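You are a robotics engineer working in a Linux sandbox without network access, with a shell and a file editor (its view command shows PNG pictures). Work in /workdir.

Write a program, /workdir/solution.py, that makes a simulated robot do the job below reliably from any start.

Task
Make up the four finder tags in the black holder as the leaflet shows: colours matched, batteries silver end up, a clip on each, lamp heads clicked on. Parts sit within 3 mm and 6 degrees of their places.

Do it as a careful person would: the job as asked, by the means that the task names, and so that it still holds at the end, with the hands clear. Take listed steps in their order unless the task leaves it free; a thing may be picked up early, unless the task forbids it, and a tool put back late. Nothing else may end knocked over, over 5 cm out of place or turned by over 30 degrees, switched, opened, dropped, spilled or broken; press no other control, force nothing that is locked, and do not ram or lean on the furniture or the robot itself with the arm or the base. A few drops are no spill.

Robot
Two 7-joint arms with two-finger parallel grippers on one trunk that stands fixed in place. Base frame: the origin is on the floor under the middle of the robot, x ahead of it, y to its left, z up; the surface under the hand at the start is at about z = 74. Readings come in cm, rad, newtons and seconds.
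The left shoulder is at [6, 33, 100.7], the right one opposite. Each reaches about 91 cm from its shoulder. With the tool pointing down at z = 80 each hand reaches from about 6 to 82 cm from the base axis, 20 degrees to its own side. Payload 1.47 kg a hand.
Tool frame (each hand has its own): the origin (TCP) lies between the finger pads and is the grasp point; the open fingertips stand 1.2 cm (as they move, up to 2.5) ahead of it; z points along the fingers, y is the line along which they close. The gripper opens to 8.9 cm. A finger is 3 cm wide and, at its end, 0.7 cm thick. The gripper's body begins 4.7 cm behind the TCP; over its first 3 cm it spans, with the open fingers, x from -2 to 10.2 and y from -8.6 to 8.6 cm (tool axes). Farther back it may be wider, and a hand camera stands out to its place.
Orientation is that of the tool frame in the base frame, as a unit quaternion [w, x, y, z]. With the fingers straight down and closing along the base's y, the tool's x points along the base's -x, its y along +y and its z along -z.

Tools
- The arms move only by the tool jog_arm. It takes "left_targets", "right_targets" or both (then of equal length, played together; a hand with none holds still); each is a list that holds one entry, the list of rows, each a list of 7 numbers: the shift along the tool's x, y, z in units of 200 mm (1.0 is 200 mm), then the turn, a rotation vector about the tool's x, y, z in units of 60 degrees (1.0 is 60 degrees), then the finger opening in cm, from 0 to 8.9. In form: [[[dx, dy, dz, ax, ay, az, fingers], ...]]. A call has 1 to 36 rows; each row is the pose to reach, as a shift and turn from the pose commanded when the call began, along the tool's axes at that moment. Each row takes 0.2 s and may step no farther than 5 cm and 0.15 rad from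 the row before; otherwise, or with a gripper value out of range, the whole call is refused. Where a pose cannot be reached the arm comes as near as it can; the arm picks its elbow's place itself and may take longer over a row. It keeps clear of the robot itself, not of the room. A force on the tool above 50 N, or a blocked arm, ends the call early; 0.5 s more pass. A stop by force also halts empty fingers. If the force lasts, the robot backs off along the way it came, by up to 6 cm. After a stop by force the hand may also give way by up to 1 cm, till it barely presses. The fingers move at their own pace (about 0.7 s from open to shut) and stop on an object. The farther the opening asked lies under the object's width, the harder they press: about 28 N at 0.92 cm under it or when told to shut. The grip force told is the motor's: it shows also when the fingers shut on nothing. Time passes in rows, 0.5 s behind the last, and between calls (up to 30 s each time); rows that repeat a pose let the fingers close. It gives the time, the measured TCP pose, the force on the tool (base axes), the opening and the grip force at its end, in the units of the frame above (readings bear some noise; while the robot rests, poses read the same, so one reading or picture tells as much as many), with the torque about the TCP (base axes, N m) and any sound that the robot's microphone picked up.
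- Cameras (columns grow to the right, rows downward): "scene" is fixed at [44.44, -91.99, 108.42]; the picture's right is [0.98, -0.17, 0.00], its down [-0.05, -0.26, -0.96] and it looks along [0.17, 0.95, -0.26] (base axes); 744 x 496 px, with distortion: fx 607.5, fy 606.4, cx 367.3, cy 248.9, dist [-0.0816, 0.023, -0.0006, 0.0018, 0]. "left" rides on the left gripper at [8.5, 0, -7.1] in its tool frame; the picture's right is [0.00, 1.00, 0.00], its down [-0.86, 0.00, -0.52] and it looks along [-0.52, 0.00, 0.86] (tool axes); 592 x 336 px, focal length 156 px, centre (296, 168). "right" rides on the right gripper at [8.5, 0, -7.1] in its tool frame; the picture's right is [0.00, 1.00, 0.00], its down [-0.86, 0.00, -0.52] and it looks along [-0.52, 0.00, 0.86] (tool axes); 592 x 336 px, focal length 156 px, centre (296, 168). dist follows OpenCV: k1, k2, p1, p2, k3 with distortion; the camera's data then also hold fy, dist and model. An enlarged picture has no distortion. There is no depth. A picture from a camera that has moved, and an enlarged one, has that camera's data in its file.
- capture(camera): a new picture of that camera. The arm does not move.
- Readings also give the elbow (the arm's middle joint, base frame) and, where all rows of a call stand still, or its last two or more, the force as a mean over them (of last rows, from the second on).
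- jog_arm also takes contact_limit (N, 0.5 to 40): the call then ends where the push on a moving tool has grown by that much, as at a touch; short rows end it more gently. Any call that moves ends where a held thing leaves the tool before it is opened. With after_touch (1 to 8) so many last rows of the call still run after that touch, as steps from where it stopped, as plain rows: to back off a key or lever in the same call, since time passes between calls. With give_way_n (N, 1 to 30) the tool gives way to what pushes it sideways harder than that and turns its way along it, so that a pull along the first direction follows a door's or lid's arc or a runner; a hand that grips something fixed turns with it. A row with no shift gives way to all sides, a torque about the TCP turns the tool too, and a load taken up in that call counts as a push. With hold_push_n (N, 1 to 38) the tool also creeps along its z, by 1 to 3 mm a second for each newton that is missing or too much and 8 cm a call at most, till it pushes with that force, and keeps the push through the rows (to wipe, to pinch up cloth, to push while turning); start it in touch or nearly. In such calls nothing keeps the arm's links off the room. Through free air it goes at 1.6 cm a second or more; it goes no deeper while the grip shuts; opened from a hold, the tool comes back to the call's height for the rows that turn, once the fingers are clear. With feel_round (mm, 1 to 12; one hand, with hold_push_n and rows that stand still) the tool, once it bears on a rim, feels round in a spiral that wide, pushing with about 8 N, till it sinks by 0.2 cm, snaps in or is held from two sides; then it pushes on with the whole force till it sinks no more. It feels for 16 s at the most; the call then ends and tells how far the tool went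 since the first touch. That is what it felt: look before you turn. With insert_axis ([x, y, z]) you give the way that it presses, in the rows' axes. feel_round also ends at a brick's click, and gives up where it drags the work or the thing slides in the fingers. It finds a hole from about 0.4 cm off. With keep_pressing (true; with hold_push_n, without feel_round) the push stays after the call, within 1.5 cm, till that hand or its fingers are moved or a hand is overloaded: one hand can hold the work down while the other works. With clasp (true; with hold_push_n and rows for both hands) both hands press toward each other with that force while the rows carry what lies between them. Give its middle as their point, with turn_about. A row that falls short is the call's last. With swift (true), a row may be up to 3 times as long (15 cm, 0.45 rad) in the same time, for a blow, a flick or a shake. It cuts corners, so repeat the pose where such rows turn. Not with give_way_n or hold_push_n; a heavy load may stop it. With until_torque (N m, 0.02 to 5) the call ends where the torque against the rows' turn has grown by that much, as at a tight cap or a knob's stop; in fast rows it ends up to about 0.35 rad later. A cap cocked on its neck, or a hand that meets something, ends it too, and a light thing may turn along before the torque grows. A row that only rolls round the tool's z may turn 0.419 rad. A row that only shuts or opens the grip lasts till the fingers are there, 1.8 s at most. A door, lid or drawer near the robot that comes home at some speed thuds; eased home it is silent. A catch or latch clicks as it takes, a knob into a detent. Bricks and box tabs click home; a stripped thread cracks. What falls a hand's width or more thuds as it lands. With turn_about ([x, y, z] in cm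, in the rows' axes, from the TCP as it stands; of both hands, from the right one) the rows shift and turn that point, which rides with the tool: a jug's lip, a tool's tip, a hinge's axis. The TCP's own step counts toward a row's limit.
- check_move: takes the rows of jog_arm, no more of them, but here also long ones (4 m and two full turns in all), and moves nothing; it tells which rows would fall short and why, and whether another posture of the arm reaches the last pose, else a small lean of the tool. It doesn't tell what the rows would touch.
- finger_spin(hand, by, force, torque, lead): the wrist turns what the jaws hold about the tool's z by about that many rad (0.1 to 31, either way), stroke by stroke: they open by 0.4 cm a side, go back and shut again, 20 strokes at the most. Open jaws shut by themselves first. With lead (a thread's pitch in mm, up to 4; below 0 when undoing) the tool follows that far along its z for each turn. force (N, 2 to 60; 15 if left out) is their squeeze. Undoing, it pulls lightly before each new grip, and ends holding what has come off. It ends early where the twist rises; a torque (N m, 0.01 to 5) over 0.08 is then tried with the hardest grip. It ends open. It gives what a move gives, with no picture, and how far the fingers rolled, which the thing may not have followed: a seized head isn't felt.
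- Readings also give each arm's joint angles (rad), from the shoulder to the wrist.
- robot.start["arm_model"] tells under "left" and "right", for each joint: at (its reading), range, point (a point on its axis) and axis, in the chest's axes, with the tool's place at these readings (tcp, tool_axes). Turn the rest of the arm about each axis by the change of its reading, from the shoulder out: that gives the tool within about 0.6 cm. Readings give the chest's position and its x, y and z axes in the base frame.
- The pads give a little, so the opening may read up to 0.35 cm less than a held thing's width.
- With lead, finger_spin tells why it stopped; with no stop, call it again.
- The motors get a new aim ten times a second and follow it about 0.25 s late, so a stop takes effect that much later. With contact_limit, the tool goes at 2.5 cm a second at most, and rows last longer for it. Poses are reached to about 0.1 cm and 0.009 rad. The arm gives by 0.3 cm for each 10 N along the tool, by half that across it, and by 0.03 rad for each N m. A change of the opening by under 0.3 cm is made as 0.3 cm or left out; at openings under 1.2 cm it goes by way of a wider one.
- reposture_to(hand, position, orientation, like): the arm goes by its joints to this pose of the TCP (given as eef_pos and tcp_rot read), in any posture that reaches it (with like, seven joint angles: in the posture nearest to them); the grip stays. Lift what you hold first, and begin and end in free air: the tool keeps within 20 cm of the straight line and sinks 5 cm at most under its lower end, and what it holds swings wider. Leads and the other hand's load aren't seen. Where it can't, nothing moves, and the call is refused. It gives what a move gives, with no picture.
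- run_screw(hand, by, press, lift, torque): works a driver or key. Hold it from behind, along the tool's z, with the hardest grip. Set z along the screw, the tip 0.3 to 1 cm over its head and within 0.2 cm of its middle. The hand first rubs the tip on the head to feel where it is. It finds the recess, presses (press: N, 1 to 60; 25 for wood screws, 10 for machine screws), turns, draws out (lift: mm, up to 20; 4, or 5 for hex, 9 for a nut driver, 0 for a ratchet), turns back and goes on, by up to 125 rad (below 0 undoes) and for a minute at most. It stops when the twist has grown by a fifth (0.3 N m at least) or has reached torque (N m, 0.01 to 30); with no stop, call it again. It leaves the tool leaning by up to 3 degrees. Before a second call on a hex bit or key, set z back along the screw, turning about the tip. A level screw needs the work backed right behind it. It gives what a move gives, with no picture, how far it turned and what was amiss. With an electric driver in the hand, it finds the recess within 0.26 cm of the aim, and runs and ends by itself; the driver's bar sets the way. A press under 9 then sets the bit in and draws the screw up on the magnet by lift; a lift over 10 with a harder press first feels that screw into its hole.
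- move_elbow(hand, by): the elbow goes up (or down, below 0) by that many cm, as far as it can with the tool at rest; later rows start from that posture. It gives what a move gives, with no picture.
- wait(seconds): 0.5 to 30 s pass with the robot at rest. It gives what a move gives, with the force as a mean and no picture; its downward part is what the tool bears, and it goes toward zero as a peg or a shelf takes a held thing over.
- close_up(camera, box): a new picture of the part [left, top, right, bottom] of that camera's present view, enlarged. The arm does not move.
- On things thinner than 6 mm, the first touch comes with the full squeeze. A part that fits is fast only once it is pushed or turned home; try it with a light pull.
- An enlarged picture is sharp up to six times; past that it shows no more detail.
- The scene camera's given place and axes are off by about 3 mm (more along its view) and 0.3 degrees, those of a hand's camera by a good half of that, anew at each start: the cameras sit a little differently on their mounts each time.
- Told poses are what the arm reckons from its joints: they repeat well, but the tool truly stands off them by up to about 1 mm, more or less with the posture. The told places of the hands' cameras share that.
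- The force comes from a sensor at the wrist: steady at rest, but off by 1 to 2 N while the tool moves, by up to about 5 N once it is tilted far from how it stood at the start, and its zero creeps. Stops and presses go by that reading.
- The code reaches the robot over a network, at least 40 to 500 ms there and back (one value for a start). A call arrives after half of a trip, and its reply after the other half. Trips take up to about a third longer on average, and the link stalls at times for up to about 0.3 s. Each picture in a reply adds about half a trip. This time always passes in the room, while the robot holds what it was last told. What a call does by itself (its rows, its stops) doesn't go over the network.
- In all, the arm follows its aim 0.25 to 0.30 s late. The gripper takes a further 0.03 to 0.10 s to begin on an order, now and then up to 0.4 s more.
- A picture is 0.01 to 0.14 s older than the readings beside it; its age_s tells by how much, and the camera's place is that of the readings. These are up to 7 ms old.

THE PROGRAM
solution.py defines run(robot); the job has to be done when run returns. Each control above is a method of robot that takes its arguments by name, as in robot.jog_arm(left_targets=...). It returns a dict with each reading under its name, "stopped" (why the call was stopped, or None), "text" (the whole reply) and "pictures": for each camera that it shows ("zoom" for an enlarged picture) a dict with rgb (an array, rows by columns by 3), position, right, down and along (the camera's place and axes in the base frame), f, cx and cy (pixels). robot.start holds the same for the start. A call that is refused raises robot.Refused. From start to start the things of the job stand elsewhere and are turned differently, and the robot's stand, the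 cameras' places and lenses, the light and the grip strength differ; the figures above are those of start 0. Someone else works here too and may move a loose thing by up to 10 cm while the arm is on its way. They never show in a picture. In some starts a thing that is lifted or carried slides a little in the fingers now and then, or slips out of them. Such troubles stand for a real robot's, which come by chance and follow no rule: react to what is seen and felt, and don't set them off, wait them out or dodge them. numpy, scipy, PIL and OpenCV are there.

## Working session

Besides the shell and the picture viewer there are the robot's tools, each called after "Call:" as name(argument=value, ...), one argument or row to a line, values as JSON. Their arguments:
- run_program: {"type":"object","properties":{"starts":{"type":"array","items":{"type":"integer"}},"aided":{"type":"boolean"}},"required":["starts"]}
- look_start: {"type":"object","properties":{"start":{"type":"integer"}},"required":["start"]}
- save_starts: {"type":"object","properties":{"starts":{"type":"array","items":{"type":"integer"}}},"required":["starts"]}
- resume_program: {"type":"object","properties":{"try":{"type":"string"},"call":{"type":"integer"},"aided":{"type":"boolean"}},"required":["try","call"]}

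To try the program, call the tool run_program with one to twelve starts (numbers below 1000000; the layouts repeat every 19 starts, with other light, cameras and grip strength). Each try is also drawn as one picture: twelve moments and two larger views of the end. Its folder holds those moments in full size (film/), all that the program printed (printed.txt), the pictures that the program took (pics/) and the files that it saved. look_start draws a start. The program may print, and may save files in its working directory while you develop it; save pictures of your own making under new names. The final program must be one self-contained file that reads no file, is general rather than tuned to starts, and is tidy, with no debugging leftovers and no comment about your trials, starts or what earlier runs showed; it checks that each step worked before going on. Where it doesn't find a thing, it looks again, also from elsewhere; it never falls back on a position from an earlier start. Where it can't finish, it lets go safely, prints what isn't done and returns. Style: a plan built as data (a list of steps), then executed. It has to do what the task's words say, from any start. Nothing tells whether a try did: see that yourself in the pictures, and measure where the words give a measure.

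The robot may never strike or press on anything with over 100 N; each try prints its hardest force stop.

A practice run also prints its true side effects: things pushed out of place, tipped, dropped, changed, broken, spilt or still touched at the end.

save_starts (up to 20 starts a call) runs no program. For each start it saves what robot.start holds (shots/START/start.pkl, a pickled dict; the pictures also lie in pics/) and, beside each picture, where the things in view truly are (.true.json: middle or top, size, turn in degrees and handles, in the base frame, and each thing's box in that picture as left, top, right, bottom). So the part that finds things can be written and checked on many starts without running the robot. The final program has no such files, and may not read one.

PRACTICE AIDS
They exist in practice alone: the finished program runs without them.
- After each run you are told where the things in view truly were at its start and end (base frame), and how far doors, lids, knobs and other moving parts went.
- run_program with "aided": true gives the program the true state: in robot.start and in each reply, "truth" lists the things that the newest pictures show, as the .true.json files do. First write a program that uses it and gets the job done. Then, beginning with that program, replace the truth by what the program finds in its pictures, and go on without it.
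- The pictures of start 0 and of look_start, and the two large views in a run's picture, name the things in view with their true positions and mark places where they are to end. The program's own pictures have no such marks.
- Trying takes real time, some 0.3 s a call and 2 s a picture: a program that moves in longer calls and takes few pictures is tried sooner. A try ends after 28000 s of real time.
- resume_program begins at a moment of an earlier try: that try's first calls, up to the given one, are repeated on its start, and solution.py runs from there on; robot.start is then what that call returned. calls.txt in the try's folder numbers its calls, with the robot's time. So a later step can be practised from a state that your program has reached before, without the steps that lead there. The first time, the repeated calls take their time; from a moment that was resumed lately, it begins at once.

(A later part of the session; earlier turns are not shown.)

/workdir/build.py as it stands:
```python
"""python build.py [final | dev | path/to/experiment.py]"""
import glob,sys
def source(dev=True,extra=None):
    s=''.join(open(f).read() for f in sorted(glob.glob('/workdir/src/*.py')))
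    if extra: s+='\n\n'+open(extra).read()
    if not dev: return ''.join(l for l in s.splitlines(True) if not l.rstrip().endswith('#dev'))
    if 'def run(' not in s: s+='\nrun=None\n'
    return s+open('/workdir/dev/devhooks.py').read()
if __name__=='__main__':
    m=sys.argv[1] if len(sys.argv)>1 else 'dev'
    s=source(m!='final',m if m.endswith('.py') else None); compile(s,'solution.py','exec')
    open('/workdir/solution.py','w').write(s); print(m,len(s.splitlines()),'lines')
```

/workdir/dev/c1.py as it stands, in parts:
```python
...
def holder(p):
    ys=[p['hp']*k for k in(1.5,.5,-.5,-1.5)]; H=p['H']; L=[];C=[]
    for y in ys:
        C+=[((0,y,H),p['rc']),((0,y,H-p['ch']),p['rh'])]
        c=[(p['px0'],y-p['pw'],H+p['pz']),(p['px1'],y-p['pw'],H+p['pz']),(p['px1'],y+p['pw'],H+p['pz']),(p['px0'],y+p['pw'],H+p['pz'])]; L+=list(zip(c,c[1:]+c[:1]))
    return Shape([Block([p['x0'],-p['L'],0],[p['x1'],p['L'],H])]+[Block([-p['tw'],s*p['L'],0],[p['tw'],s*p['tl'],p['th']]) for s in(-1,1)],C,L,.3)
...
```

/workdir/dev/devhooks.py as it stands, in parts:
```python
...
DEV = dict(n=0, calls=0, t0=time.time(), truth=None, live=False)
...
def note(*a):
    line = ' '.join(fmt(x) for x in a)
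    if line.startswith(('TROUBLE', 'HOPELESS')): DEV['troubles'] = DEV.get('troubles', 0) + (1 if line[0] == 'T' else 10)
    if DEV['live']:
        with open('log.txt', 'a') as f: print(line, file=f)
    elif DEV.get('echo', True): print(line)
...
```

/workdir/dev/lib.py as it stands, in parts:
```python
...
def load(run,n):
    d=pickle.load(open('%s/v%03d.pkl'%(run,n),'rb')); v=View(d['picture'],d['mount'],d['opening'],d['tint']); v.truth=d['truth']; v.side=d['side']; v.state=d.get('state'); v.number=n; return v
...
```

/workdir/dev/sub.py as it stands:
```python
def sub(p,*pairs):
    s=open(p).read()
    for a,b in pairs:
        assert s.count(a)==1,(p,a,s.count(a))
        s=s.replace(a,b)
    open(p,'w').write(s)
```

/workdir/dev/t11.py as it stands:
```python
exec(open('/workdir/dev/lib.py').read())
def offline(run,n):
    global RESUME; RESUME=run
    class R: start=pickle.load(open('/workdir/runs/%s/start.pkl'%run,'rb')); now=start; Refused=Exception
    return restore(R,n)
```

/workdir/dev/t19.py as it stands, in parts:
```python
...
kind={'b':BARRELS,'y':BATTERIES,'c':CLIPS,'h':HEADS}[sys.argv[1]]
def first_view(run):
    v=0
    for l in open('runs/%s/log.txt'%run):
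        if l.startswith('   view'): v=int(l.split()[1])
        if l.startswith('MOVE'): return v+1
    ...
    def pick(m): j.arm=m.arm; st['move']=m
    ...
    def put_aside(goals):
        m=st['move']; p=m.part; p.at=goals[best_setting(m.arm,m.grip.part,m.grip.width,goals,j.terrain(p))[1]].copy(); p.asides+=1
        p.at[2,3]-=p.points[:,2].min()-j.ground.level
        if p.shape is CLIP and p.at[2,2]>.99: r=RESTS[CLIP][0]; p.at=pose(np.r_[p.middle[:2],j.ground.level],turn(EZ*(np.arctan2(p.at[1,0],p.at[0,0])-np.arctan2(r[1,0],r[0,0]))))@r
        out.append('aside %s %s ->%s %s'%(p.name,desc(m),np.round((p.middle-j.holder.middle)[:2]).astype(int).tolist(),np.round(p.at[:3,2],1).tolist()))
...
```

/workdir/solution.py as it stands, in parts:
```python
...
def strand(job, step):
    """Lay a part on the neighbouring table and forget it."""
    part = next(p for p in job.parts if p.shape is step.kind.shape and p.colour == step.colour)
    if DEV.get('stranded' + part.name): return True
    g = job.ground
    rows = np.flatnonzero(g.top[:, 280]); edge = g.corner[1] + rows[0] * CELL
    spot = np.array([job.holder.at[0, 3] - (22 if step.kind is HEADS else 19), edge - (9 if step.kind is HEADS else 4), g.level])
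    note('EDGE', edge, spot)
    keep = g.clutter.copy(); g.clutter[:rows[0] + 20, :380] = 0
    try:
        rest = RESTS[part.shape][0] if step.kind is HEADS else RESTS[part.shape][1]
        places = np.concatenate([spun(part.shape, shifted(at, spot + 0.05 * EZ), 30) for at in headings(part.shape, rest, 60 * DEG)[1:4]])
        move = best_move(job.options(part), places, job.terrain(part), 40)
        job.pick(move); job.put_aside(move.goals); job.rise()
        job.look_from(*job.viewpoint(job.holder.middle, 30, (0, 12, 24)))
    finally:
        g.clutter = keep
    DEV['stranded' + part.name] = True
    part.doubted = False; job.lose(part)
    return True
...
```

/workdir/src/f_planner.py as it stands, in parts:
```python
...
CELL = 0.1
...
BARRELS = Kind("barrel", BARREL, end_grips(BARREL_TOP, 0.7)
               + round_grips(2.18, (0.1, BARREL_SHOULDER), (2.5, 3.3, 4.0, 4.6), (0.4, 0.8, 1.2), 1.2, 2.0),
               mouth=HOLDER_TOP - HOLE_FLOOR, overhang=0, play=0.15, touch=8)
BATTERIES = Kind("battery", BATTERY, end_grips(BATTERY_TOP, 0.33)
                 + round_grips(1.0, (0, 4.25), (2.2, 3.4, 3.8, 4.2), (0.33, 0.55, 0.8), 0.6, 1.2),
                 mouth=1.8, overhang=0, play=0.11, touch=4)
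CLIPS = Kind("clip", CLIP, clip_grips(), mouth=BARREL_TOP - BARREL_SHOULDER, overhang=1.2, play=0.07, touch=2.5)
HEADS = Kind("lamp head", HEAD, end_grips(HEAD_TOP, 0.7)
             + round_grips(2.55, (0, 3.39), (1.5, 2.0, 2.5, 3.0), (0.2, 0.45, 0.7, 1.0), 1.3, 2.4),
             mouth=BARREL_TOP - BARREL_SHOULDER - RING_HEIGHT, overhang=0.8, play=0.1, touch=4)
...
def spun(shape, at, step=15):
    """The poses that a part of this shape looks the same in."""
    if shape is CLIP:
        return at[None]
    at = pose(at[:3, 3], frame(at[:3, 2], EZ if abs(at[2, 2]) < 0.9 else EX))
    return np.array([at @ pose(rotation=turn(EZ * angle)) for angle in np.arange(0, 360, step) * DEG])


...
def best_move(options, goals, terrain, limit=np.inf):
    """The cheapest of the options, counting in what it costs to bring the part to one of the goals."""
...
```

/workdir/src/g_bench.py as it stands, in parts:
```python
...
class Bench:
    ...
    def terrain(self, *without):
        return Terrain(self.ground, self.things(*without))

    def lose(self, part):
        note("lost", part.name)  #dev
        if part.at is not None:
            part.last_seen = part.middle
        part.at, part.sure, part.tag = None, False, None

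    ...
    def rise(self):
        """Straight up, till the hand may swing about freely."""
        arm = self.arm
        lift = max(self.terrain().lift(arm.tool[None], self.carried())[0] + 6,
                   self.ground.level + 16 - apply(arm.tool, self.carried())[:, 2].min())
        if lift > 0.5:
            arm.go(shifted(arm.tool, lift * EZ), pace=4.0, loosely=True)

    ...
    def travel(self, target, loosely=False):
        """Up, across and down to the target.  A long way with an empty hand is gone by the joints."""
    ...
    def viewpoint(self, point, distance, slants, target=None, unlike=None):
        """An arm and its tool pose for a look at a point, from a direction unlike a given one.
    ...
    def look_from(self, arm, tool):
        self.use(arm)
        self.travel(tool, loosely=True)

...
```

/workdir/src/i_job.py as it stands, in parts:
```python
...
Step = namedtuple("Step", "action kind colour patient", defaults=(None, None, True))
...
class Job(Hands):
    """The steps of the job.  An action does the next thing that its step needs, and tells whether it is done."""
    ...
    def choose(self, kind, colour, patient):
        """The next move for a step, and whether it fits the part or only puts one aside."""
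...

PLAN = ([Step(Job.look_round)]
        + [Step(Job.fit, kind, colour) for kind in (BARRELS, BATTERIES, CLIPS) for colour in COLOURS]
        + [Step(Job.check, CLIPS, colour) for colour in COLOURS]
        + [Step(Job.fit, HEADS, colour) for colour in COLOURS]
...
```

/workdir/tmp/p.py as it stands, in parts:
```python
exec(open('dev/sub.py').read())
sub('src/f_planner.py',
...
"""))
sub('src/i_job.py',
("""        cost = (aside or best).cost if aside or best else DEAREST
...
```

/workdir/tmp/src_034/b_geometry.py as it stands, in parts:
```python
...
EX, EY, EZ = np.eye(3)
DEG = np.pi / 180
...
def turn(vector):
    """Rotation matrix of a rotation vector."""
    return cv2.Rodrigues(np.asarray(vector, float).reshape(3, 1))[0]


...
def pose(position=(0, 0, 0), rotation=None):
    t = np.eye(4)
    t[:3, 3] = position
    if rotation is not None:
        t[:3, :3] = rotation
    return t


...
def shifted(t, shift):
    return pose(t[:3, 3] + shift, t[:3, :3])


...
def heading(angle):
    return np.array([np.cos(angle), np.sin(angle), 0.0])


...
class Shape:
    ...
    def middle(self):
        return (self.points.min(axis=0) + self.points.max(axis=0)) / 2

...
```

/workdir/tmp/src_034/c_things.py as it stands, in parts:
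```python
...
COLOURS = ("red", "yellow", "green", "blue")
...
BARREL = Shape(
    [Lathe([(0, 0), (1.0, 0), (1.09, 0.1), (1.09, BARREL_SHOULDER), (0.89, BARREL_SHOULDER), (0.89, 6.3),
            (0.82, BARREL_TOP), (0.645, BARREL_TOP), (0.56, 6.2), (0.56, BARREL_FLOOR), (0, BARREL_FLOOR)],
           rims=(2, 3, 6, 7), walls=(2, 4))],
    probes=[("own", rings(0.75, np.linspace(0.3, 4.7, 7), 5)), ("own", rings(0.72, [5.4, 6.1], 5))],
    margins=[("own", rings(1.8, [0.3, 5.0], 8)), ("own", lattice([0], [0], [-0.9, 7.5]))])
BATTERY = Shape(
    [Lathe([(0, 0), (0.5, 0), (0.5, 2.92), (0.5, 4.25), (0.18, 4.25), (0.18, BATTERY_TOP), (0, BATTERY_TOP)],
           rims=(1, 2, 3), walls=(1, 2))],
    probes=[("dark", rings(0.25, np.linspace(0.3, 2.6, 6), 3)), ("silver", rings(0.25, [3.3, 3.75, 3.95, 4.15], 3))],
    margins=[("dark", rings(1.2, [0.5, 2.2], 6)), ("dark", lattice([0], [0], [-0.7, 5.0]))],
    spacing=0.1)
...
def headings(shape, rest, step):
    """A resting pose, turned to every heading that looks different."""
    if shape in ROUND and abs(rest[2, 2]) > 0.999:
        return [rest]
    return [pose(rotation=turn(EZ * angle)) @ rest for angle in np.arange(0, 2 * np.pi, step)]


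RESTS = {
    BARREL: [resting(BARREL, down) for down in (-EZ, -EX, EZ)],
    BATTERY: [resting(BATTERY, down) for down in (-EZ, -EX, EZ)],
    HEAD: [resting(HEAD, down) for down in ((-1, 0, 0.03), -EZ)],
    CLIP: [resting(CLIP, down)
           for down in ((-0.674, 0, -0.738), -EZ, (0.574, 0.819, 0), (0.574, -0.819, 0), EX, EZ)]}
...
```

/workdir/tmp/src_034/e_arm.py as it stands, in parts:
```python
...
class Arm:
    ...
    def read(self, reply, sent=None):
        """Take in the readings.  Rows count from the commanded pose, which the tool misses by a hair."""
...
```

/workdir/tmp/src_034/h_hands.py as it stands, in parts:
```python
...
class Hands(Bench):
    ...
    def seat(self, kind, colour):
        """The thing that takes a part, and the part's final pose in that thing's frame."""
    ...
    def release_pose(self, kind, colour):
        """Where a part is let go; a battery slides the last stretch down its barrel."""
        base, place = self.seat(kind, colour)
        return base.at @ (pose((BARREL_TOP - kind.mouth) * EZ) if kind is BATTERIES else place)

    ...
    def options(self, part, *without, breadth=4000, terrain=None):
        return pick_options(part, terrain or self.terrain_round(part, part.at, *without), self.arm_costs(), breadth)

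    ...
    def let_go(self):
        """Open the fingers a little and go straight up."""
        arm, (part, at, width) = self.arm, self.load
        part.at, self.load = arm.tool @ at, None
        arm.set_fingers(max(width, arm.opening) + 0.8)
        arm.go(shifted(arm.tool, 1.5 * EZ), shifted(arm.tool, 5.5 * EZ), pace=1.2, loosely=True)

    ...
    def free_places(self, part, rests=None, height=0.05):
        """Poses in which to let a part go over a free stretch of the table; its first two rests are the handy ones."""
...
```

```bash
cd /workdir && pkill -f t19.py; cat > dev/t21.py <<'E'
# for each hole: cheapest setting of a battery held as when picked lying, with and without the loose parts
import sys; runs=sys.argv[1:]; sys.argv=['x','y']
exec(open('/workdir/dev/t19.py').read().split("if __name__=='__main__'")[0])
for run in runs:
    j=offline(run,first_view(run)); j.load=None
    for c in COLOURS:
        p=next(p for p in j.parts if p.shape is BARREL and p.colour==c); b,pl=j.seat(BARRELS,c); p.at=b.at@pl; p.tag=c
    bs=[p for p in j.parts if p.shape is BATTERY]
    for p in bs: p.at=None
    p=bs[0]; p.at=shifted(RESTS[BATTERY][1],np.r_[j.holder.middle[:2]+(-20,0),j.ground.level])
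    loose=[t for t in j.parts if not t.tag]
    o=j.options(p,*loose); out=[]
    for c in COLOURS:
        goal=j.release_pose(BATTERIES,c); r=[]
        for T in (j.terrain(p),j.terrain(*loose)):
            m=best_move([m for m in o if not m.grip.rough],spun(BATTERY,goal),T,40); r.append('%4.1f%s%d'%(m.cost,m.arm.side[0],np.degrees(np.arctan2(m.grip.part[0,2],-m.grip.part[2,2]))) if m else '  --   ')
        out.append(c[0]+' '+'/'.join(r))
    print(run[4:].ljust(9),np.round(j.holder.middle[:2]),'  '.join(out),flush=True)
E
export OMP_NUM_THREADS=1 OPENBLAS_NUM_THREADS=1
python dev/t21.py $(cat tmp/R1) > tmp/b1.txt 2>&1 & python dev/t21.py $(cat tmp/R2) > tmp/b2.txt 2>&1; wait; cat tmp/b1.txt tmp/b2.txt
```

```text
start136  [ 57. -14.] r 10.1r90/10.1r90  y 10.3l90/10.3l90  g 11.0l90/11.0l90  b 17.7r90/17.7r90
start137  [62. -4.] r 10.2r90/10.2r90  y 10.4r90/10.4r90  g 10.7r90/10.7r90  b 10.9r90/10.9r90
start138  [57.  1.] r 10.1r90/10.1r90  y 10.3r90/10.3r90  g 10.6r90/10.6r90  b 10.8r90/10.8r90
start139  [57. -4.] r  9.6r90/ 9.6r90  y 10.0r90/10.0r90  g 10.3r90/10.3r90  b 10.6r90/10.6r90
start140  [72.  6.] r 10.5l90/10.5l90  y 10.2r90/10.2r90  g 10.1r90/10.1r90  b 10.6r90/10.6r90
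start141  [62. -4.] r 10.2r90/10.2r90  y 10.4r90/10.4r90  g 10.7r90/10.7r90  b 10.9r90/10.9r90
start142  [62.  1.] r 10.1r90/10.1r90  y 10.2r90/10.2r90  g 10.4r90/10.4r90  b 10.7r90/10.7r90
start143  [62. -4.] r 10.2r90/10.2r90  y 10.4r90/10.4r90  g 10.6r90/10.6r90  b 10.9r90/10.9r90
start144  [57. -4.] r 10.1r90/10.1r90  y 10.5r90/10.5r90  g 10.8r90/10.8r90  b 11.1r90/11.1r90
start145  [57. -9.] r 10.2r90/10.2r90  y 10.5l90/10.5l90  g 11.0r90/11.0r90  b 11.4r90/11.4r90
start146  [62.  6.] r 10.1r90/10.1r90  y 10.1r90/10.1r90  g 10.2r90/10.2r90  b 10.5r90/10.5r90
start147  [ 57. -14.] r 10.1r90/10.1r90  y 10.3l90/10.3l90  g 11.1l90/11.1l90  b 17.7r90/17.7r90
start72   [ 57. -14.] r 10.1r90/10.1r90  y 10.3l90/10.3l90  g 11.1l90/11.1l90  b 17.7r90/17.7r90
start74   [ 57. -14.] r 10.1r90/10.1r90  y 10.4l90/10.4l90  g 11.1l90/11.1l90  b 17.7r90/17.7r90
start75   [ 67. -14.] r  9.9l90/ 9.9l90  y  9.9l90/ 9.9l90  g 10.8l90/10.8l90  b 11.1r90/11.1r90
start76   [ 72. -14.] r  9.9l90/ 9.9l90  y  9.9l90/ 9.9l90  g 10.7r90/10.7r90  b 10.9r90/10.9r90
start77   [72. -4.] r  9.9l90/ 9.9l90  y 10.1r90/10.1r90  g 10.3r90/10.3r90  b 10.6r90/10.6r90
start78   [62.  1.] r 10.1r90/10.1r90  y 10.2r90/10.2r90  g 10.4r90/10.4r90  b 10.7r90/10.7r90
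```

```bash
cd /workdir && python - <<'E'
exec(open('dev/sub.py').read())
sub('src/i_job.py',('''PLAN = ([Step(Job.look_round)]
        + [Step(Job.fit, kind, colour) for kind in (BARRELS, BATTERIES, CLIPS) for colour in COLOURS]
''','''# A battery that has fallen over is taken last, so the batteries end at the red tag, which a level hand reaches best.
PLAN = ([Step(Job.look_round)]
        + [Step(Job.fit, BARRELS, colour) for colour in COLOURS]
        + [Step(Job.fit, BATTERIES, colour) for colour in reversed(COLOURS)]
        + [Step(Job.fit, CLIPS, colour) for colour in COLOURS]
'''))
E
export OMP_NUM_THREADS=1 OPENBLAS_NUM_THREADS=1
(python dev/t19.py y 0 3 $(cat tmp/R1) > tmp/b1.txt 2>&1 & python dev/t19.py y 0 3 $(cat tmp/R2) > tmp/b2.txt 2>&1; wait); cat tmp/b1.txt tmp/b2.txt | cut -c1-230
```

```text
ok   start136 0 x57 DROP red [-3.0, 23.0] z[0.8, -0.6] | fit red l 9.7 a90 6s 
ok   start137 0 x62 DROP green [-18.0, -7.0] z[1.0, -0.1] | aside red lamp head l 1.6 a90 ->[-19, 18] [0.9, -0.5, -0.0] | fit red l 10.1 a90 16s 
ok   start138 0 x57 DROP yellow [-5.0, 1.0] z[0.3, -1.0] | aside battery l 10.1 a0 ->[-19, 23] [0.9, 0.5, 0.0] | fit red r 10.1 a90 18s 
ok   start139 0 x57 DROP green [-16.0, 12.0] z[-0.1, -1.0] | aside clip r 3.3 a42 ->[-22, 18] [0.7, -0.0, 0.7] | fit red r 10.2 a90 15s 
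ok   start140 0 x72 DROP green [-18.0, 21.0] z[-0.9, -0.5] | fit red l 10.6 a90 13s 
ok   start141 0 x62 DROP blue [5.0, 7.0] z[0.3, 0.9] | aside battery r 18.4 a0 ->[-18, -1] [0.5, -0.9, 0.0] | fit red r 9.8 a90 11s 
FAIL start142 0 x62 DROP green [-5.0, 2.0] z[0.4, -0.9] 10s 
ok   start143 0 x62 DROP yellow [-3.0, 23.0] z[-0.8, 0.6] | aside battery l 7.2 a90 ->[-19, 17] [0.9, -0.5, 0.0] | fit red l 10.0 a90 12s 
ok   start144 0 x57 DROP blue [-7.0, 3.0] z[0.4, -0.9] | aside battery l 6.0 a90 ->[-20, -8] [0.9, 0.5, 0.0] | fit red r 10.1 a90 17s 
ok   start136 1 x57 DROP green [2.0, 16.0] z[-0.2, 1.0] | fit red l 10.0 a90 11s 
ok   start137 1 x62 DROP red [-18.0, 14.0] z[-0.3, 0.9] | fit red r 10.2 a90 8s 
ok   start138 1 x57 DROP yellow [-7.0, 6.0] z[-0.5, -0.9] | aside battery l 7.3 a90 ->[-19, -9] [0.9, 0.5, 0.0] | aside green lamp head l 1.4 a90 ->[-19, 9] [0.9, -0.5, -0.0] | fit red r 10.1 a90 34s 
ok   start139 1 x57 DROP blue [-14.0, 12.0] z[-0.2, 1.0] | push battery 12.6 | aside clip l 4.1 a42 ->[-20, -23] [0.7, -0.0, 0.7] | aside clip r 3.7 a42 ->[-3, 21] [0.7, -0.0, 0.7] | fit red r 9.6 a90 17s 
ok   start140 1 x72 DROP blue [-17.0, 5.0] z[-1.0, -0.3] | aside clip l 3.3 a42 ->[-22, -11] [-0.0, -0.7, 0.7] | fit red l 10.6 a90 24s 
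ok   start141 1 x62 DROP blue [-16.0, 3.0] z[-1.0, -0.1] | aside clip l 3.2 a42 ->[-21, -3] [0.7, -0.0, 0.7] | fit red l 10.3 a90 21s 
ok   start142 1 x62 DROP yellow [-15.0, 15.0] z[-0.8, 0.6] | aside green lamp head l 1.7 a90 ->[-19, 5] [0.9, -0.5, -0.0] | fit red r 10.2 a90 14s 
ok   start143 1 x62 DROP green [1.0, 18.0] z[-0.3, -1.0] | aside battery l 6.1 a90 ->[-19, 17] [0.9, -0.5, 0.0] | fit red l 10.0 a90 12s 
ok   start144 1 x57 DROP red [-5.0, 20.0] z[0.9, 0.4] | fit red r 10.1 a90 14s 
ok   start136 2 x57 DROP blue [-7.0, 5.0] z[0.9, 0.4] | aside battery l 6.1 a90 ->[-3, 21] [0.9, -0.5, 0.0] | fit red l 9.7 a90 11s 
ok   start137 2 x62 DROP red [-16.0, 11.0] z[0.5, 0.9] | aside battery l 6.1 a90 ->[-19, 17] [0.9, -0.5, 0.0] | fit red l 10.0 a90 11s 
ok   start138 2 x57 DROP yellow [-6.0, -3.0] z[-0.8, -0.5] | aside battery l 6.2 a90 ->[-19, -9] [0.9, 0.5, 0.0] | aside green lamp head l 1.4 a90 ->[-19, 9] [0.9, -0.5, -0.0] | fit red r 10.1 a90 34s 
ok   start139 2 x57 DROP green [-6.0, 19.0] z[1.0, -0.2] | fit red r 9.6 a90 11s 
ok   start140 2 x72 DROP blue [-14.0, 6.0] z[0.3, -0.9] | aside battery l 7.5 a0 ->[-22, 0] [0.9, -0.5, 0.0] | aside blue lamp head l 1.8 a90 ->[-19, 23] [1.0, 0.0, -0.0] | aside clip l 3.3 a42 ->[-20, -8] [-0.0, -0.7, 0.7] | fit 
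ok   start141 2 x62 DROP yellow [-8.0, 1.0] z[-0.8, -0.6] | fit red l 10.2 a90 9s 
ok   start142 2 x62 DROP green [-11.0, 1.0] z[-0.8, 0.6] | aside battery r 6.6 a90 ->[-20, -10] [0.9, 0.5, 0.0] | aside red lamp head l 2.0 a90 ->[-20, -18] [0.5, -0.9, -0.0] | aside clip l 3.3 a42 ->[-3, 21] [0.3, -0.6, 0.7] | fi
ok   start143 2 x62 DROP blue [-12.0, 3.0] z[-0.8, -0.5] | aside yellow lamp head l 2.6 a90 ->[-22, -21] [0.5, -0.9, -0.0] | fit red l 10.2 a90 13s 
ok   start144 2 x57 DROP yellow [6.0, -2.0] z[-0.9, -0.4] | aside battery l 9.3 a90 ->[-20, -8] [0.9, 0.5, 0.0] | fit red r 10.1 a90 16s 
ok   start145 0 x57 DROP green [-6.0, 3.0] z[-0.4, -0.9] | aside clip l 8.6 a45 ->[-22, 2] [0.3, -0.6, 0.7] | fit red l 10.0 a90 10s 
ok   start146 0 x62 DROP yellow [2.0, 15.0] z[0.2, -1.0] | push battery 11.8 | aside clip l 4.5 a42 ->[-21, 3] [-0.0, -0.7, 0.7] | fit red l 10.7 a90 26s 
ok   start147 0 x57 DROP green [-5.0, 17.0] z[0.5, 0.9] | aside battery l 6.1 a90 ->[-19, 25] [0.9, -0.5, 0.0] | fit red l 9.7 a90 12s 
ok   start72 0 x57 DROP green [-6.0, 6.0] z[-1.0, -0.3] | aside battery l 6.2 a90 ->[-3, 21] [0.9, -0.5, 0.0] | fit red l 9.7 a90 11s 
ok   start74 0 x57 DROP red [-9.0, 31.0] z[-0.8, 0.7] | fit red r 10.2 a90 7s 
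ok   start75 0 x67 DROP green [-16.0, 12.0] z[-0.8, 0.6] | aside red lamp head r 1.5 a90 ->[-22, 4] [0.9, 0.5, -0.0] | fit red r 9.8 a90 15s 
ok   start76 0 x72 DROP red [-3.0, 23.0] z[-1.0, 0.1] | aside battery l 8.1 a0 ->[-19, 24] [0.5, -0.9, 0.0] | fit red l 9.7 a90 10s 
ok   start77 0 x72 DROP yellow [-16.0, 21.0] z[0.7, -0.7] | aside battery l 6.5 a90 ->[-21, 14] [0.9, -0.5, 0.0] | fit red l 9.7 a90 10s 
ok   start78 0 x62 DROP blue [-5.0, 1.0] z[0.2, 1.0] | aside yellow lamp head l 6.0 a0 ->[-22, 8] [0.5, -0.9, -0.0] | aside battery r 8.5 a0 ->[-22, -5] [0.9, 0.5, 0.0] | aside green lamp head r 1.4 a90 ->[-17, 1] [0.9, 0.5, -0.0]
ok   start145 1 x57 DROP yellow [-16.0, 13.0] z[0.1, -1.0] | aside green lamp head l 1.4 a90 ->[-3, 21] [0.9, -0.5, -0.0] | fit red l 10.0 a90 14s 
ok   start146 1 x62 DROP green [-5.0, 4.0] z[0.1, 1.0] | aside clip l 4.8 a42 ->[-21, 3] [0.7, -0.0, 0.7] | aside battery r 8.2 a0 ->[-19, 11] [0.5, 0.9, 0.0] | fit red r 9.6 a90 14s 
ok   start147 1 x57 DROP blue [-7.0, 16.0] z[-0.6, -0.8] | push battery 11.8 | aside battery l 6.1 a90 ->[-19, 25] [0.9, -0.5, 0.0] | fit red l 9.7 a90 12s 
ok   start72 1 x57 DROP red [-18.0, 17.0] z[0.2, 1.0] | fit red l 9.9 a90 8s 
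ok   start74 1 x57 DROP yellow [-14.0, 4.0] z[0.1, -1.0] | aside clip l 3.2 a42 ->[-23, -9] [0.7, -0.0, 0.7] | fit red l 9.7 a90 14s 
ok   start75 1 x67 DROP yellow [-21.0, 19.0] z[-0.4, 0.9] | fit red r 9.7 a90 8s 
ok   start76 1 x72 DROP yellow [-16.0, 21.0] z[-0.8, -0.7] | fit red l 10.3 a90 9s 
ok   start77 1 x72 DROP blue [-11.0, 1.0] z[-0.7, 0.7] | aside blue lamp head r 6.2 a90 ->[-20, -11] [0.9, 0.5, -0.0] | fit red r 9.9 a90 12s 
ok   start78 1 x62 DROP blue [-7.0, -1.0] z[-1.0, 0.2] | aside yellow lamp head l 6.0 a0 ->[-22, 8] [0.5, -0.9, -0.0] | fit red r 10.3 a90 15s 
ok   start145 2 x57 DROP red [-15.0, 0.0] z[0.1, -1.0] | aside battery l 6.0 a90 ->[-22, 2] [0.5, -0.9, 0.0] | aside green lamp head l 1.4 a90 ->[-3, 21] [0.9, -0.5, -0.0] | aside blue lamp head r 2.1 a90 ->[-15, 0] [0.9, 0.5, -0.
ok   start146 2 x62 DROP blue [-6.0, 4.0] z[-0.8, -0.6] | aside battery l 9.2 a90 ->[-21, 3] [0.9, 0.5, 0.0] | fit red r 10.1 a90 20s 
FAIL start147 2 x57 DROP blue [-6.0, 10.0] z[-1.0, -0.0] 19s 
ok   start72 2 x57 DROP green [-7.0, 8.0] z[-0.6, -0.8] | push battery 11.5 | aside battery l 6.1 a90 ->[-3, 21] [0.9, -0.5, 0.0] | fit red l 9.7 a90 11s 
ok   start74 2 x57 DROP red [-17.0, 6.0] z[0.0, 1.0] | aside clip l 3.2 a42 ->[-19, -2] [0.7, -0.0, 0.7] | fit red l 10.0 a90 13s 
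ok   start75 2 x67 DROP blue [-16.0, 8.0] z[-0.8, -0.6] | aside battery l 6.6 a90 ->[-22, 25] [0.9, -0.5, 0.0] | fit red l 9.6 a90 9s 
ok   start76 2 x72 DROP blue [-7.0, -10.0] z[0.2, -1.0] | aside battery r 7.3 a90 ->[-19, 15] [0.9, 0.5, 0.0] | fit red r 9.6 a90 9s 
ok   start77 2 x72 DROP red [-6.0, 11.0] z[-1.0, 0.1] | aside battery l 8.5 a-90 ->[-20, -11] [0.5, 0.9, 0.0] | fit red l 9.9 a90 10s 
ok   start78 2 x62 DROP green [-20.0, 14.0] z[0.3, -1.0] | aside clip l 3.5 a42 ->[-22, -5] [0.7, -0.0, 0.7] | fit red r 10.3 a90 25s 
```

```bash
cd /workdir && cat > dev/exp_stray.py <<'E'
def strand(job, step):
    """Lay a part on the neighbouring table and forget it."""
    part = next(p for p in job.parts if p.shape is step.kind.shape and p.colour == step.colour)
    if DEV.get('stranded' + part.name): return True
    g = job.ground
    rows = np.flatnonzero(g.top[:, 280]); edge = g.corner[1] + rows[0] * CELL
    spot = np.array([job.holder.at[0, 3] - 21, edge - 4 - int(job.holder.at[1, 3]) % 7, g.level])
    note('EDGE', edge, spot)
    keep = g.clutter.copy(); g.clutter[:rows[0] + 20, :420] = 0
    try:
        places = np.concatenate([spun(part.shape, shifted(at, spot + 0.05 * EZ), 30) for at in headings(part.shape, RESTS[part.shape][0], 45 * DEG)[2:7]])
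        move = best_move(job.options(part), places, job.terrain(part), 40)
        job.pick(move); job.put_aside(move.goals); job.rise()
        job.look_from(*job.viewpoint(job.holder.middle, 30, (0, 12, 24)))
    finally:
        g.clutter = keep
    DEV['stranded' + part.name] = True
    part.doubted = False; job.lose(part)
    return True
def topple(job, step):
    """Let a battery go aslant over the table."""
    if DEV.get('toppled'): return True
    move, fits = job.choose(BATTERIES, 'blue', False); part = move.part
    job.pick(move)
    spot = job.free_places(part)[0][:3, 3].copy(); spot[2] = job.ground.level
    rotation = turn(heading(spot[1]) * 25 * DEG) @ job.arm.tool[:3, :3]
    tool = pose(spot + 0.5 * EZ - rotation @ job.load.at[:3, 3], rotation)
    job.travel(tool); job.let_go(); DEV['toppled'] = True; job.lose(part)
    return True
PLAN = PLAN[:5] + [Step(topple)] + PLAN[5:9] + [Step(strand, HEADS, 'green'), Step(Job.fit, CLIPS, 'green'), Step(Job.fit, HEADS, 'green'), Step(Job.check, HEADS, 'green')]
E
python build.py dev/exp_stray.py
```

```text
dev/exp_stray.py 2554 lines
```

Call:
run_program(
  starts=[157,149,153,158,154,156],
  aided=true,
)

```text
start 157: the program ran to its end; ended at 969 s after 480 calls; force stops 0; side effects: none; picture: runs/036_start157/film.png
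truly, at the start (base frame, cm): tag barrel middle [40.4, 12.1, 77.2], turned 89.0 degrees; battery middle [46.1, 23.3, 76.7], turned -90.0 degrees; parcel clip middle [43.3, 1.4, 74.4], turned 109.0 degrees; tag barrel middle [35.0, 23.1, 77.2], turned -152.0 degrees; battery middle [46.1, 18.1, 76.7], turned -90.0 degrees; parcel clip middle [36.0, 16.2, 74.4], turned -70.0 degrees; tag barrel middle [38.4, -4.9, 77.2], turned -129.0 degrees; battery middle [46.1, 12.9, 76.7], turned -90.0 degrees; parcel clip middle [59.7, -18.0, 74.4], turned -168.0 degrees; tag barrel middle [32.0, -4.4, 77.2], turned 1.0 degrees; battery middle [46.1, 7.7, 76.7], turned -90.0 degrees; parcel clip middle [32.0, -22.2, 74.4], turned -167.0 degrees; lamp head middle [55.1, -23.8, 75.3], turned -102.0 degrees; lamp head middle [40.0, -25.4, 75.3], turned 125.0 degrees; lamp head middle [34.3, -14.0, 75.3], turned -16.0 degrees; lamp head middle [39.2, -20.0, 75.3], turned -130.0 degrees
truly, at the end (base frame, cm): tag barrel middle [57.1, 10.3, 77.8], turned 88.0 degrees; battery middle [57.1, 4.1, 79.6], turned -102.0 degrees; parcel clip middle [57.0, -2.0, 78.7], turned -91.0 degrees; tag barrel middle [57.0, 4.1, 77.8], turned -152.0 degrees; parcel clip middle [36.0, 16.2, 74.4], turned -70.0 degrees; tag barrel middle [57.1, -2.0, 77.8], turned -129.0 degrees; battery middle [57.2, -8.3, 79.6], turned -97.0 degrees; parcel clip middle [59.7, -18.0, 74.4], turned -168.0 degrees; tag barrel middle [57.1, -8.3, 77.8], turned 8.0 degrees; battery middle [57.1, 10.4, 79.6], turned -74.0 degrees; parcel clip middle [32.0, -22.2, 74.4], turned -167.0 degrees; lamp head middle [55.1, -23.8, 75.3], turned -102.0 degrees; lamp head middle [40.0, -25.4, 75.3], turned 125.0 degrees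; lamp head middle [57.1, -2.0, 82.5], turned 165.0 degrees; lamp head middle [39.2, -20.0, 75.3], turned -130.0 degrees; white plug middle [33.6, 48.0, 74.5], turned -180.0 degrees
Not done: clip of the red tag, lamp head of the red tag, clip of the yellow tag, lamp head of the yellow tag, clip of the blue tag, lamp head of the blue tag

start 149: the program ran to its end; ended at 618 s after 366 calls; force stops 0; side effects: none; picture: runs/036_start149/film.png
truly, at the start (base frame, cm): tag barrel middle [38.5, 14.0, 77.2], turned 71.0 degrees; battery middle [46.1, 23.3, 76.7], turned -90.0 degrees; parcel clip middle [42.5, 19.4, 74.4], turned 3.0 degrees; tag barrel middle [54.3, 25.5, 77.2], turned 119.0 degrees; battery middle [46.1, 18.1, 76.7], turned -90.0 degrees; parcel clip middle [39.1, -16.7, 74.4], turned -60.0 degrees; tag barrel middle [49.1, 10.4, 77.2], turned -80.0 degrees; battery middle [46.1, 12.9, 76.7], turned -90.0 degrees; parcel clip middle [36.1, -7.8, 74.4], turned -61.0 degrees; tag barrel middle [49.6, 3.3, 77.2], turned -10.0 degrees; battery middle [46.1, 7.7, 76.7], turned -90.0 degrees; parcel clip middle [32.0, -23.5, 74.4], turned -83.0 degrees; lamp head middle [50.8, 18.3, 75.3], turned 29.0 degrees; lamp head middle [61.1, -22.2, 75.3], turned -60.0 degrees; lamp head middle [55.0, -18.4, 75.3], turned 103.0 degrees; lamp head middle [40.0, 3.7, 75.3], turned -100.0 degrees
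truly, at the end (base frame, cm): tag barrel middle [57.1, 10.3, 77.8], turned 72.0 degrees; battery middle [57.0, 4.1, 79.6], turned -89.0 degrees; parcel clip middle [42.5, 19.4, 74.4], turned 3.0 degrees; tag barrel middle [57.1, 4.1, 77.8], turned 119.0 degrees; parcel clip middle [39.1, -16.7, 74.4], turned -60.0 degrees; tag barrel middle [57.1, -2.2, 77.8], turned -79.0 degrees; battery middle [57.1, -8.3, 79.6], turned -103.0 degrees; parcel clip middle [57.0, -2.1, 78.7], turned -90.0 degrees; tag barrel middle [57.2, -8.3, 77.8], turned -10.0 degrees; battery middle [57.1, 10.2, 79.6], turned 71.0 degrees; parcel clip middle [32.0, -23.5, 74.4], turned -83.0 degrees; lamp head middle [50.8, 18.3, 75.3], turned 29.0 degrees; lamp head middle [61.1, -22.2, 75.3], turned -60.0 degrees; lamp head middle [57.1, -2.1, 82.6], turned 165.0 degrees; lamp head middle [40.0, 3.7, 75.3], turned -100.0 degrees; white plug middle [33.6, 48.0, 74.5], turned -180.0 degrees
Not done: clip of the red tag, lamp head of the red tag, clip of the yellow tag, lamp head of the yellow tag, clip of the blue tag, lamp head of the blue tag

start 153: the program ran to its end; ended at 848 s after 401 calls; force stops 0; side effects: none; picture: runs/036_start153/film.png
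truly, at the start (base frame, cm): tag barrel middle [67.2, -1.9, 77.2], turned -130.0 degrees; battery middle [61.1, 18.3, 76.7], turned -90.0 degrees; parcel clip middle [66.5, 2.7, 75.2], turned 27.0 degrees; tag barrel middle [64.4, 8.0, 77.2], turned -5.0 degrees; battery middle [61.1, 13.1, 76.7], turned -90.0 degrees; parcel clip middle [46.6, 0.8, 74.4], turned 28.0 degrees; tag barrel middle [63.6, 27.8, 77.2], turned 99.0 degrees; battery middle [61.1, 7.9, 76.7], turned -90.0 degrees; parcel clip middle [52.3, -23.9, 74.4], turned -144.0 degrees; tag barrel middle [48.8, -13.7, 77.2], turned 130.0 degrees; battery middle [61.1, 2.7, 76.7], turned -90.0 degrees; parcel clip middle [63.5, -14.4, 75.7], turned 43.0 degrees; lamp head middle [54.4, 2.4, 75.3], turned -28.0 degrees; lamp head middle [71.0, -22.6, 75.3], turned -40.0 degrees; lamp head middle [52.0, -6.4, 75.3], turned 119.0 degrees; lamp head middle [63.3, -6.8, 75.3], turned -139.0 degrees
truly, at the end (base frame, cm): tag barrel middle [72.1, 5.3, 77.8], turned -131.0 degrees; battery middle [72.1, -0.9, 79.6], turned -73.0 degrees; parcel clip middle [66.5, 2.7, 75.2], turned 27.0 degrees; tag barrel middle [72.1, -0.8, 77.8], turned -5.0 degrees; battery middle [72.2, -7.1, 79.6], turned -68.0 degrees; parcel clip middle [46.6, 0.8, 74.4], turned 28.0 degrees; tag barrel middle [72.2, -7.1, 77.8], turned 114.0 degrees; battery middle [72.1, -13.3, 79.6], turned -102.0 degrees; parcel clip middle [72.0, -7.0, 78.7], turned -89.0 degrees; tag barrel middle [72.1, -13.3, 77.8], turned 131.0 degrees; battery middle [72.1, 5.3, 79.6], turned 94.0 degrees; parcel clip middle [63.5, -14.4, 75.7], turned 43.0 degrees; lamp head middle [54.4, 2.4, 75.3], turned -28.0 degrees; lamp head middle [71.0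, -22.6, 75.3], turned -40.0 degrees; lamp head middle [72.2, -7.1, 82.6], turned 131.0 degrees; lamp head middle [63.3, -6.8, 75.3], turned -139.0 degrees
Not done: clip of the red tag, lamp head of the red tag, clip of the yellow tag, lamp head of the yellow tag, clip of the blue tag, lamp head of the blue tag

start 158: the program ran to its end; ended at 716 s after 414 calls; force stops 0; side effects: none; picture: runs/036_start158/film.png
truly, at the start (base frame, cm): tag barrel middle [31.9, 27.8, 77.2], turned 158.0 degrees; battery middle [46.1, 18.3, 76.7], turned -90.0 degrees; parcel clip middle [42.5, -4.5, 74.4], turned 100.0 degrees; tag barrel middle [51.1, 3.6, 77.2], turned 143.0 degrees; battery middle [46.1, 13.1, 76.7], turned -90.0 degrees; parcel clip middle [31.6, -11.9, 74.4], turned 15.0 degrees; tag barrel middle [51.1, 13.9, 77.2], turned -82.0 degrees; battery middle [46.1, 7.9, 76.7], turned -90.0 degrees; parcel clip middle [32.5, -20.8, 74.4], turned 118.0 degrees; tag barrel middle [32.9, 14.8, 77.2], turned -175.0 degrees; battery middle [46.1, 2.7, 76.7], turned -90.0 degrees; parcel clip middle [35.1, 5.4, 74.4], turned 58.0 degrees; lamp head middle [52.1, -5.2, 75.3], turned -96.0 degrees; lamp head middle [37.6, -7.6, 75.3], turned -106.0 degrees; lamp head middle [50.2, -18.5, 75.3], turned 65.0 degrees; lamp head middle [39.9, -18.0, 75.3], turned 87.0 degrees
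truly, at the end (base frame, cm): tag barrel middle [57.1, 5.3, 77.8], turned 157.0 degrees; battery middle [57.1, -0.9, 79.6], turned -79.0 degrees; parcel clip middle [57.0, -7.1, 78.7], turned -89.0 degrees; tag barrel middle [57.1, -0.9, 77.8], turned 143.0 degrees; parcel clip middle [31.6, -11.9, 74.4], turned 15.0 degrees; tag barrel middle [57.1, -7.1, 77.8], turned -81.0 degrees; battery middle [57.1, -13.4, 79.6], turned -72.0 degrees; parcel clip middle [32.5, -20.8, 74.4], turned 118.0 degrees; tag barrel middle [57.1, -13.3, 77.8], turned -175.0 degrees; battery middle [57.1, 5.3, 79.6], turned -3.0 degrees; parcel clip middle [35.1, 5.4, 74.4], turned 58.0 degrees; lamp head middle [52.1, -5.2, 75.3], turned -96.0 degrees; lamp head middle [37.6, -7.6, 75.3], turned -106.0 degrees; lamp head middle [57.1, -7.1, 82.5], turned 161.0 degrees; lamp head middle [39.9, -18.0, 75.3], turned 87.0 degrees; white plug middle [33.6, 43.0, 74.5], turned 180.0 degrees
Not done: clip of the red tag, lamp head of the red tag, clip of the yellow tag, lamp head of the yellow tag, clip of the blue tag, lamp head of the blue tag

start 154: the program ran to its end; ended at 570 s after 350 calls; force stops 0; side effects: none; picture: runs/036_start154/film.png
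truly, at the start (base frame, cm): tag barrel middle [53.7, 1.5, 77.2], turned 35.0 degrees; battery middle [51.1, 23.3, 76.7], turned -90.0 degrees; parcel clip middle [42.9, 21.4, 74.4], turned 20.0 degrees; tag barrel middle [48.2, 31.8, 77.2], turned -41.0 degrees; battery middle [51.1, 18.1, 76.7], turned -90.0 degrees; parcel clip middle [62.4, 17.9, 74.4], turned -31.0 degrees; tag barrel middle [67.0, -21.6, 77.2], turned -87.0 degrees; battery middle [51.1, 12.9, 76.7], turned -90.0 degrees; parcel clip middle [36.1, -20.1, 74.4], turned 100.0 degrees; tag barrel middle [57.8, 23.0, 77.2], turned 132.0 degrees; battery middle [51.1, 7.7, 76.7], turned -90.0 degrees; parcel clip middle [56.8, -26.3, 74.4], turned -132.0 degrees; lamp head middle [42.5, -24.0, 75.3], turned 60.0 degrees; lamp head middle [54.7, 6.5, 75.2], turned -31.0 degrees; lamp head middle [44.9, 2.4, 75.3], turned 114.0 degrees; lamp head middle [37.3, -11.7, 75.3], turned 108.0 degrees
truly, at the end (base frame, cm): tag barrel middle [62.1, 10.3, 77.8], turned 36.0 degrees; battery middle [62.1, 4.1, 79.6], turned -120.0 degrees; parcel clip middle [42.9, 21.4, 74.4], turned 20.0 degrees; tag barrel middle [62.1, 4.1, 77.8], turned -41.0 degrees; parcel clip middle [61.9, -2.0, 78.7], turned -91.0 degrees; tag barrel middle [62.1, -2.0, 77.8], turned -87.0 degrees; battery middle [62.1, -8.3, 79.6], turned -78.0 degrees; parcel clip middle [36.1, -20.1, 74.4], turned 100.0 degrees; tag barrel middle [62.2, -8.3, 77.8], turned 146.0 degrees; battery middle [62.1, 10.3, 79.6], turned -144.0 degrees; parcel clip middle [56.8, -26.3, 74.4], turned -132.0 degrees; lamp head middle [42.5, -24.0, 75.3], turned 60.0 degrees; lamp head middle [54.7, 6.5, 75.2], turned -31.0 degrees; lamp head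 middle [62.1, -2.0, 82.5], turned 137.0 degrees; lamp head middle [37.3, -11.7, 75.3], turned 108.0 degrees; white plug middle [38.6, 48.0, 74.5], turned -180.0 degrees
Not done: clip of the red tag, lamp head of the red tag, clip of the yellow tag, lamp head of the yellow tag, clip of the blue tag, lamp head of the blue tag

start 156: the program ran to its end; ended at 811 s after 368 calls; force stops 0; side effects: none; picture: runs/036_start156/film.png
truly, at the start (base frame, cm): tag barrel middle [65.6, 17.1, 77.2], turned 119.0 degrees; battery middle [51.1, 18.3, 76.7], turned -90.0 degrees; parcel clip middle [56.8, 12.4, 74.4], turned 82.0 degrees; tag barrel middle [44.9, -6.7, 77.2], turned 152.0 degrees; battery middle [51.1, 13.1, 76.7], turned -90.0 degrees; parcel clip middle [69.0, -19.3, 74.4], turned -43.0 degrees; tag barrel middle [47.5, -13.3, 77.2], turned -163.0 degrees; battery middle [51.1, 7.9, 76.7], turned -90.0 degrees; parcel clip middle [50.4, -3.6, 74.4], turned 21.0 degrees; tag barrel middle [43.9, 1.2, 77.2], turned -12.0 degrees; battery middle [51.1, 2.7, 76.7], turned -90.0 degrees; parcel clip middle [65.3, -26.7, 74.4], turned -89.0 degrees; lamp head middle [38.8, -13.1, 75.3], turned -89.0 degrees; lamp head middle [40.6, -26.0, 75.3], turned 161.0 degrees; lamp head middle [47.1, -26.4, 75.3], turned -112.0 degrees; lamp head middle [46.3, -19.5, 75.3], turned -133.0 degrees
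truly, at the end (base frame, cm): tag barrel middle [62.0, 5.3, 77.8], turned 119.0 degrees; battery middle [62.1, -7.2, 79.6], turned -76.0 degrees; parcel clip middle [56.8, 12.4, 74.4], turned 82.0 degrees; tag barrel middle [62.1, -0.9, 77.8], turned 154.0 degrees; battery middle [62.1, -13.3, 79.6], turned -80.0 degrees; parcel clip middle [69.0, -19.3, 74.4], turned -43.0 degrees; tag barrel middle [62.1, -7.1, 77.8], turned -162.0 degrees; battery middle [51.6, 6.9, 78.1], turned -83.0 degrees; parcel clip middle [42.6, 19.9, 74.4], turned -91.0 degrees; tag barrel middle [62.2, -13.3, 77.8], turned -12.0 degrees; battery middle [62.1, -0.9, 79.6], turned -55.0 degrees; parcel clip middle [65.3, -26.7, 74.4], turned -89.0 degrees; lamp head middle [38.8, -13.1, 75.3], turned -89.0 degrees; lamp head middle [40.6, -26.0, 75.3], turned 161.0 degrees; lamp head middle [47.1, -26.4, 75.3], turned -112.0 degrees; lamp head middle [46.3, -19.5, 75.3], turned -133.0 degrees
the left arm was stopped: stopped in row 6 (left hand): the held thing left the tool; the commanded ; trying again
the battery does not lie as it did; trying again
the battery does not lie as it did; trying again
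the battery does not lie as it did; trying again
the battery does not lie as it did; trying again
the battery does not lie as it did; trying again
the battery does not lie as it did
Not done: battery of the red tag, clip of the red tag, lamp head of the red tag, clip of the yellow tag, lamp head of the yellow tag, clip of the green tag, lamp head of the green tag, clip of the blue tag, lamp head of the blue tag
cut by the dev guard
```

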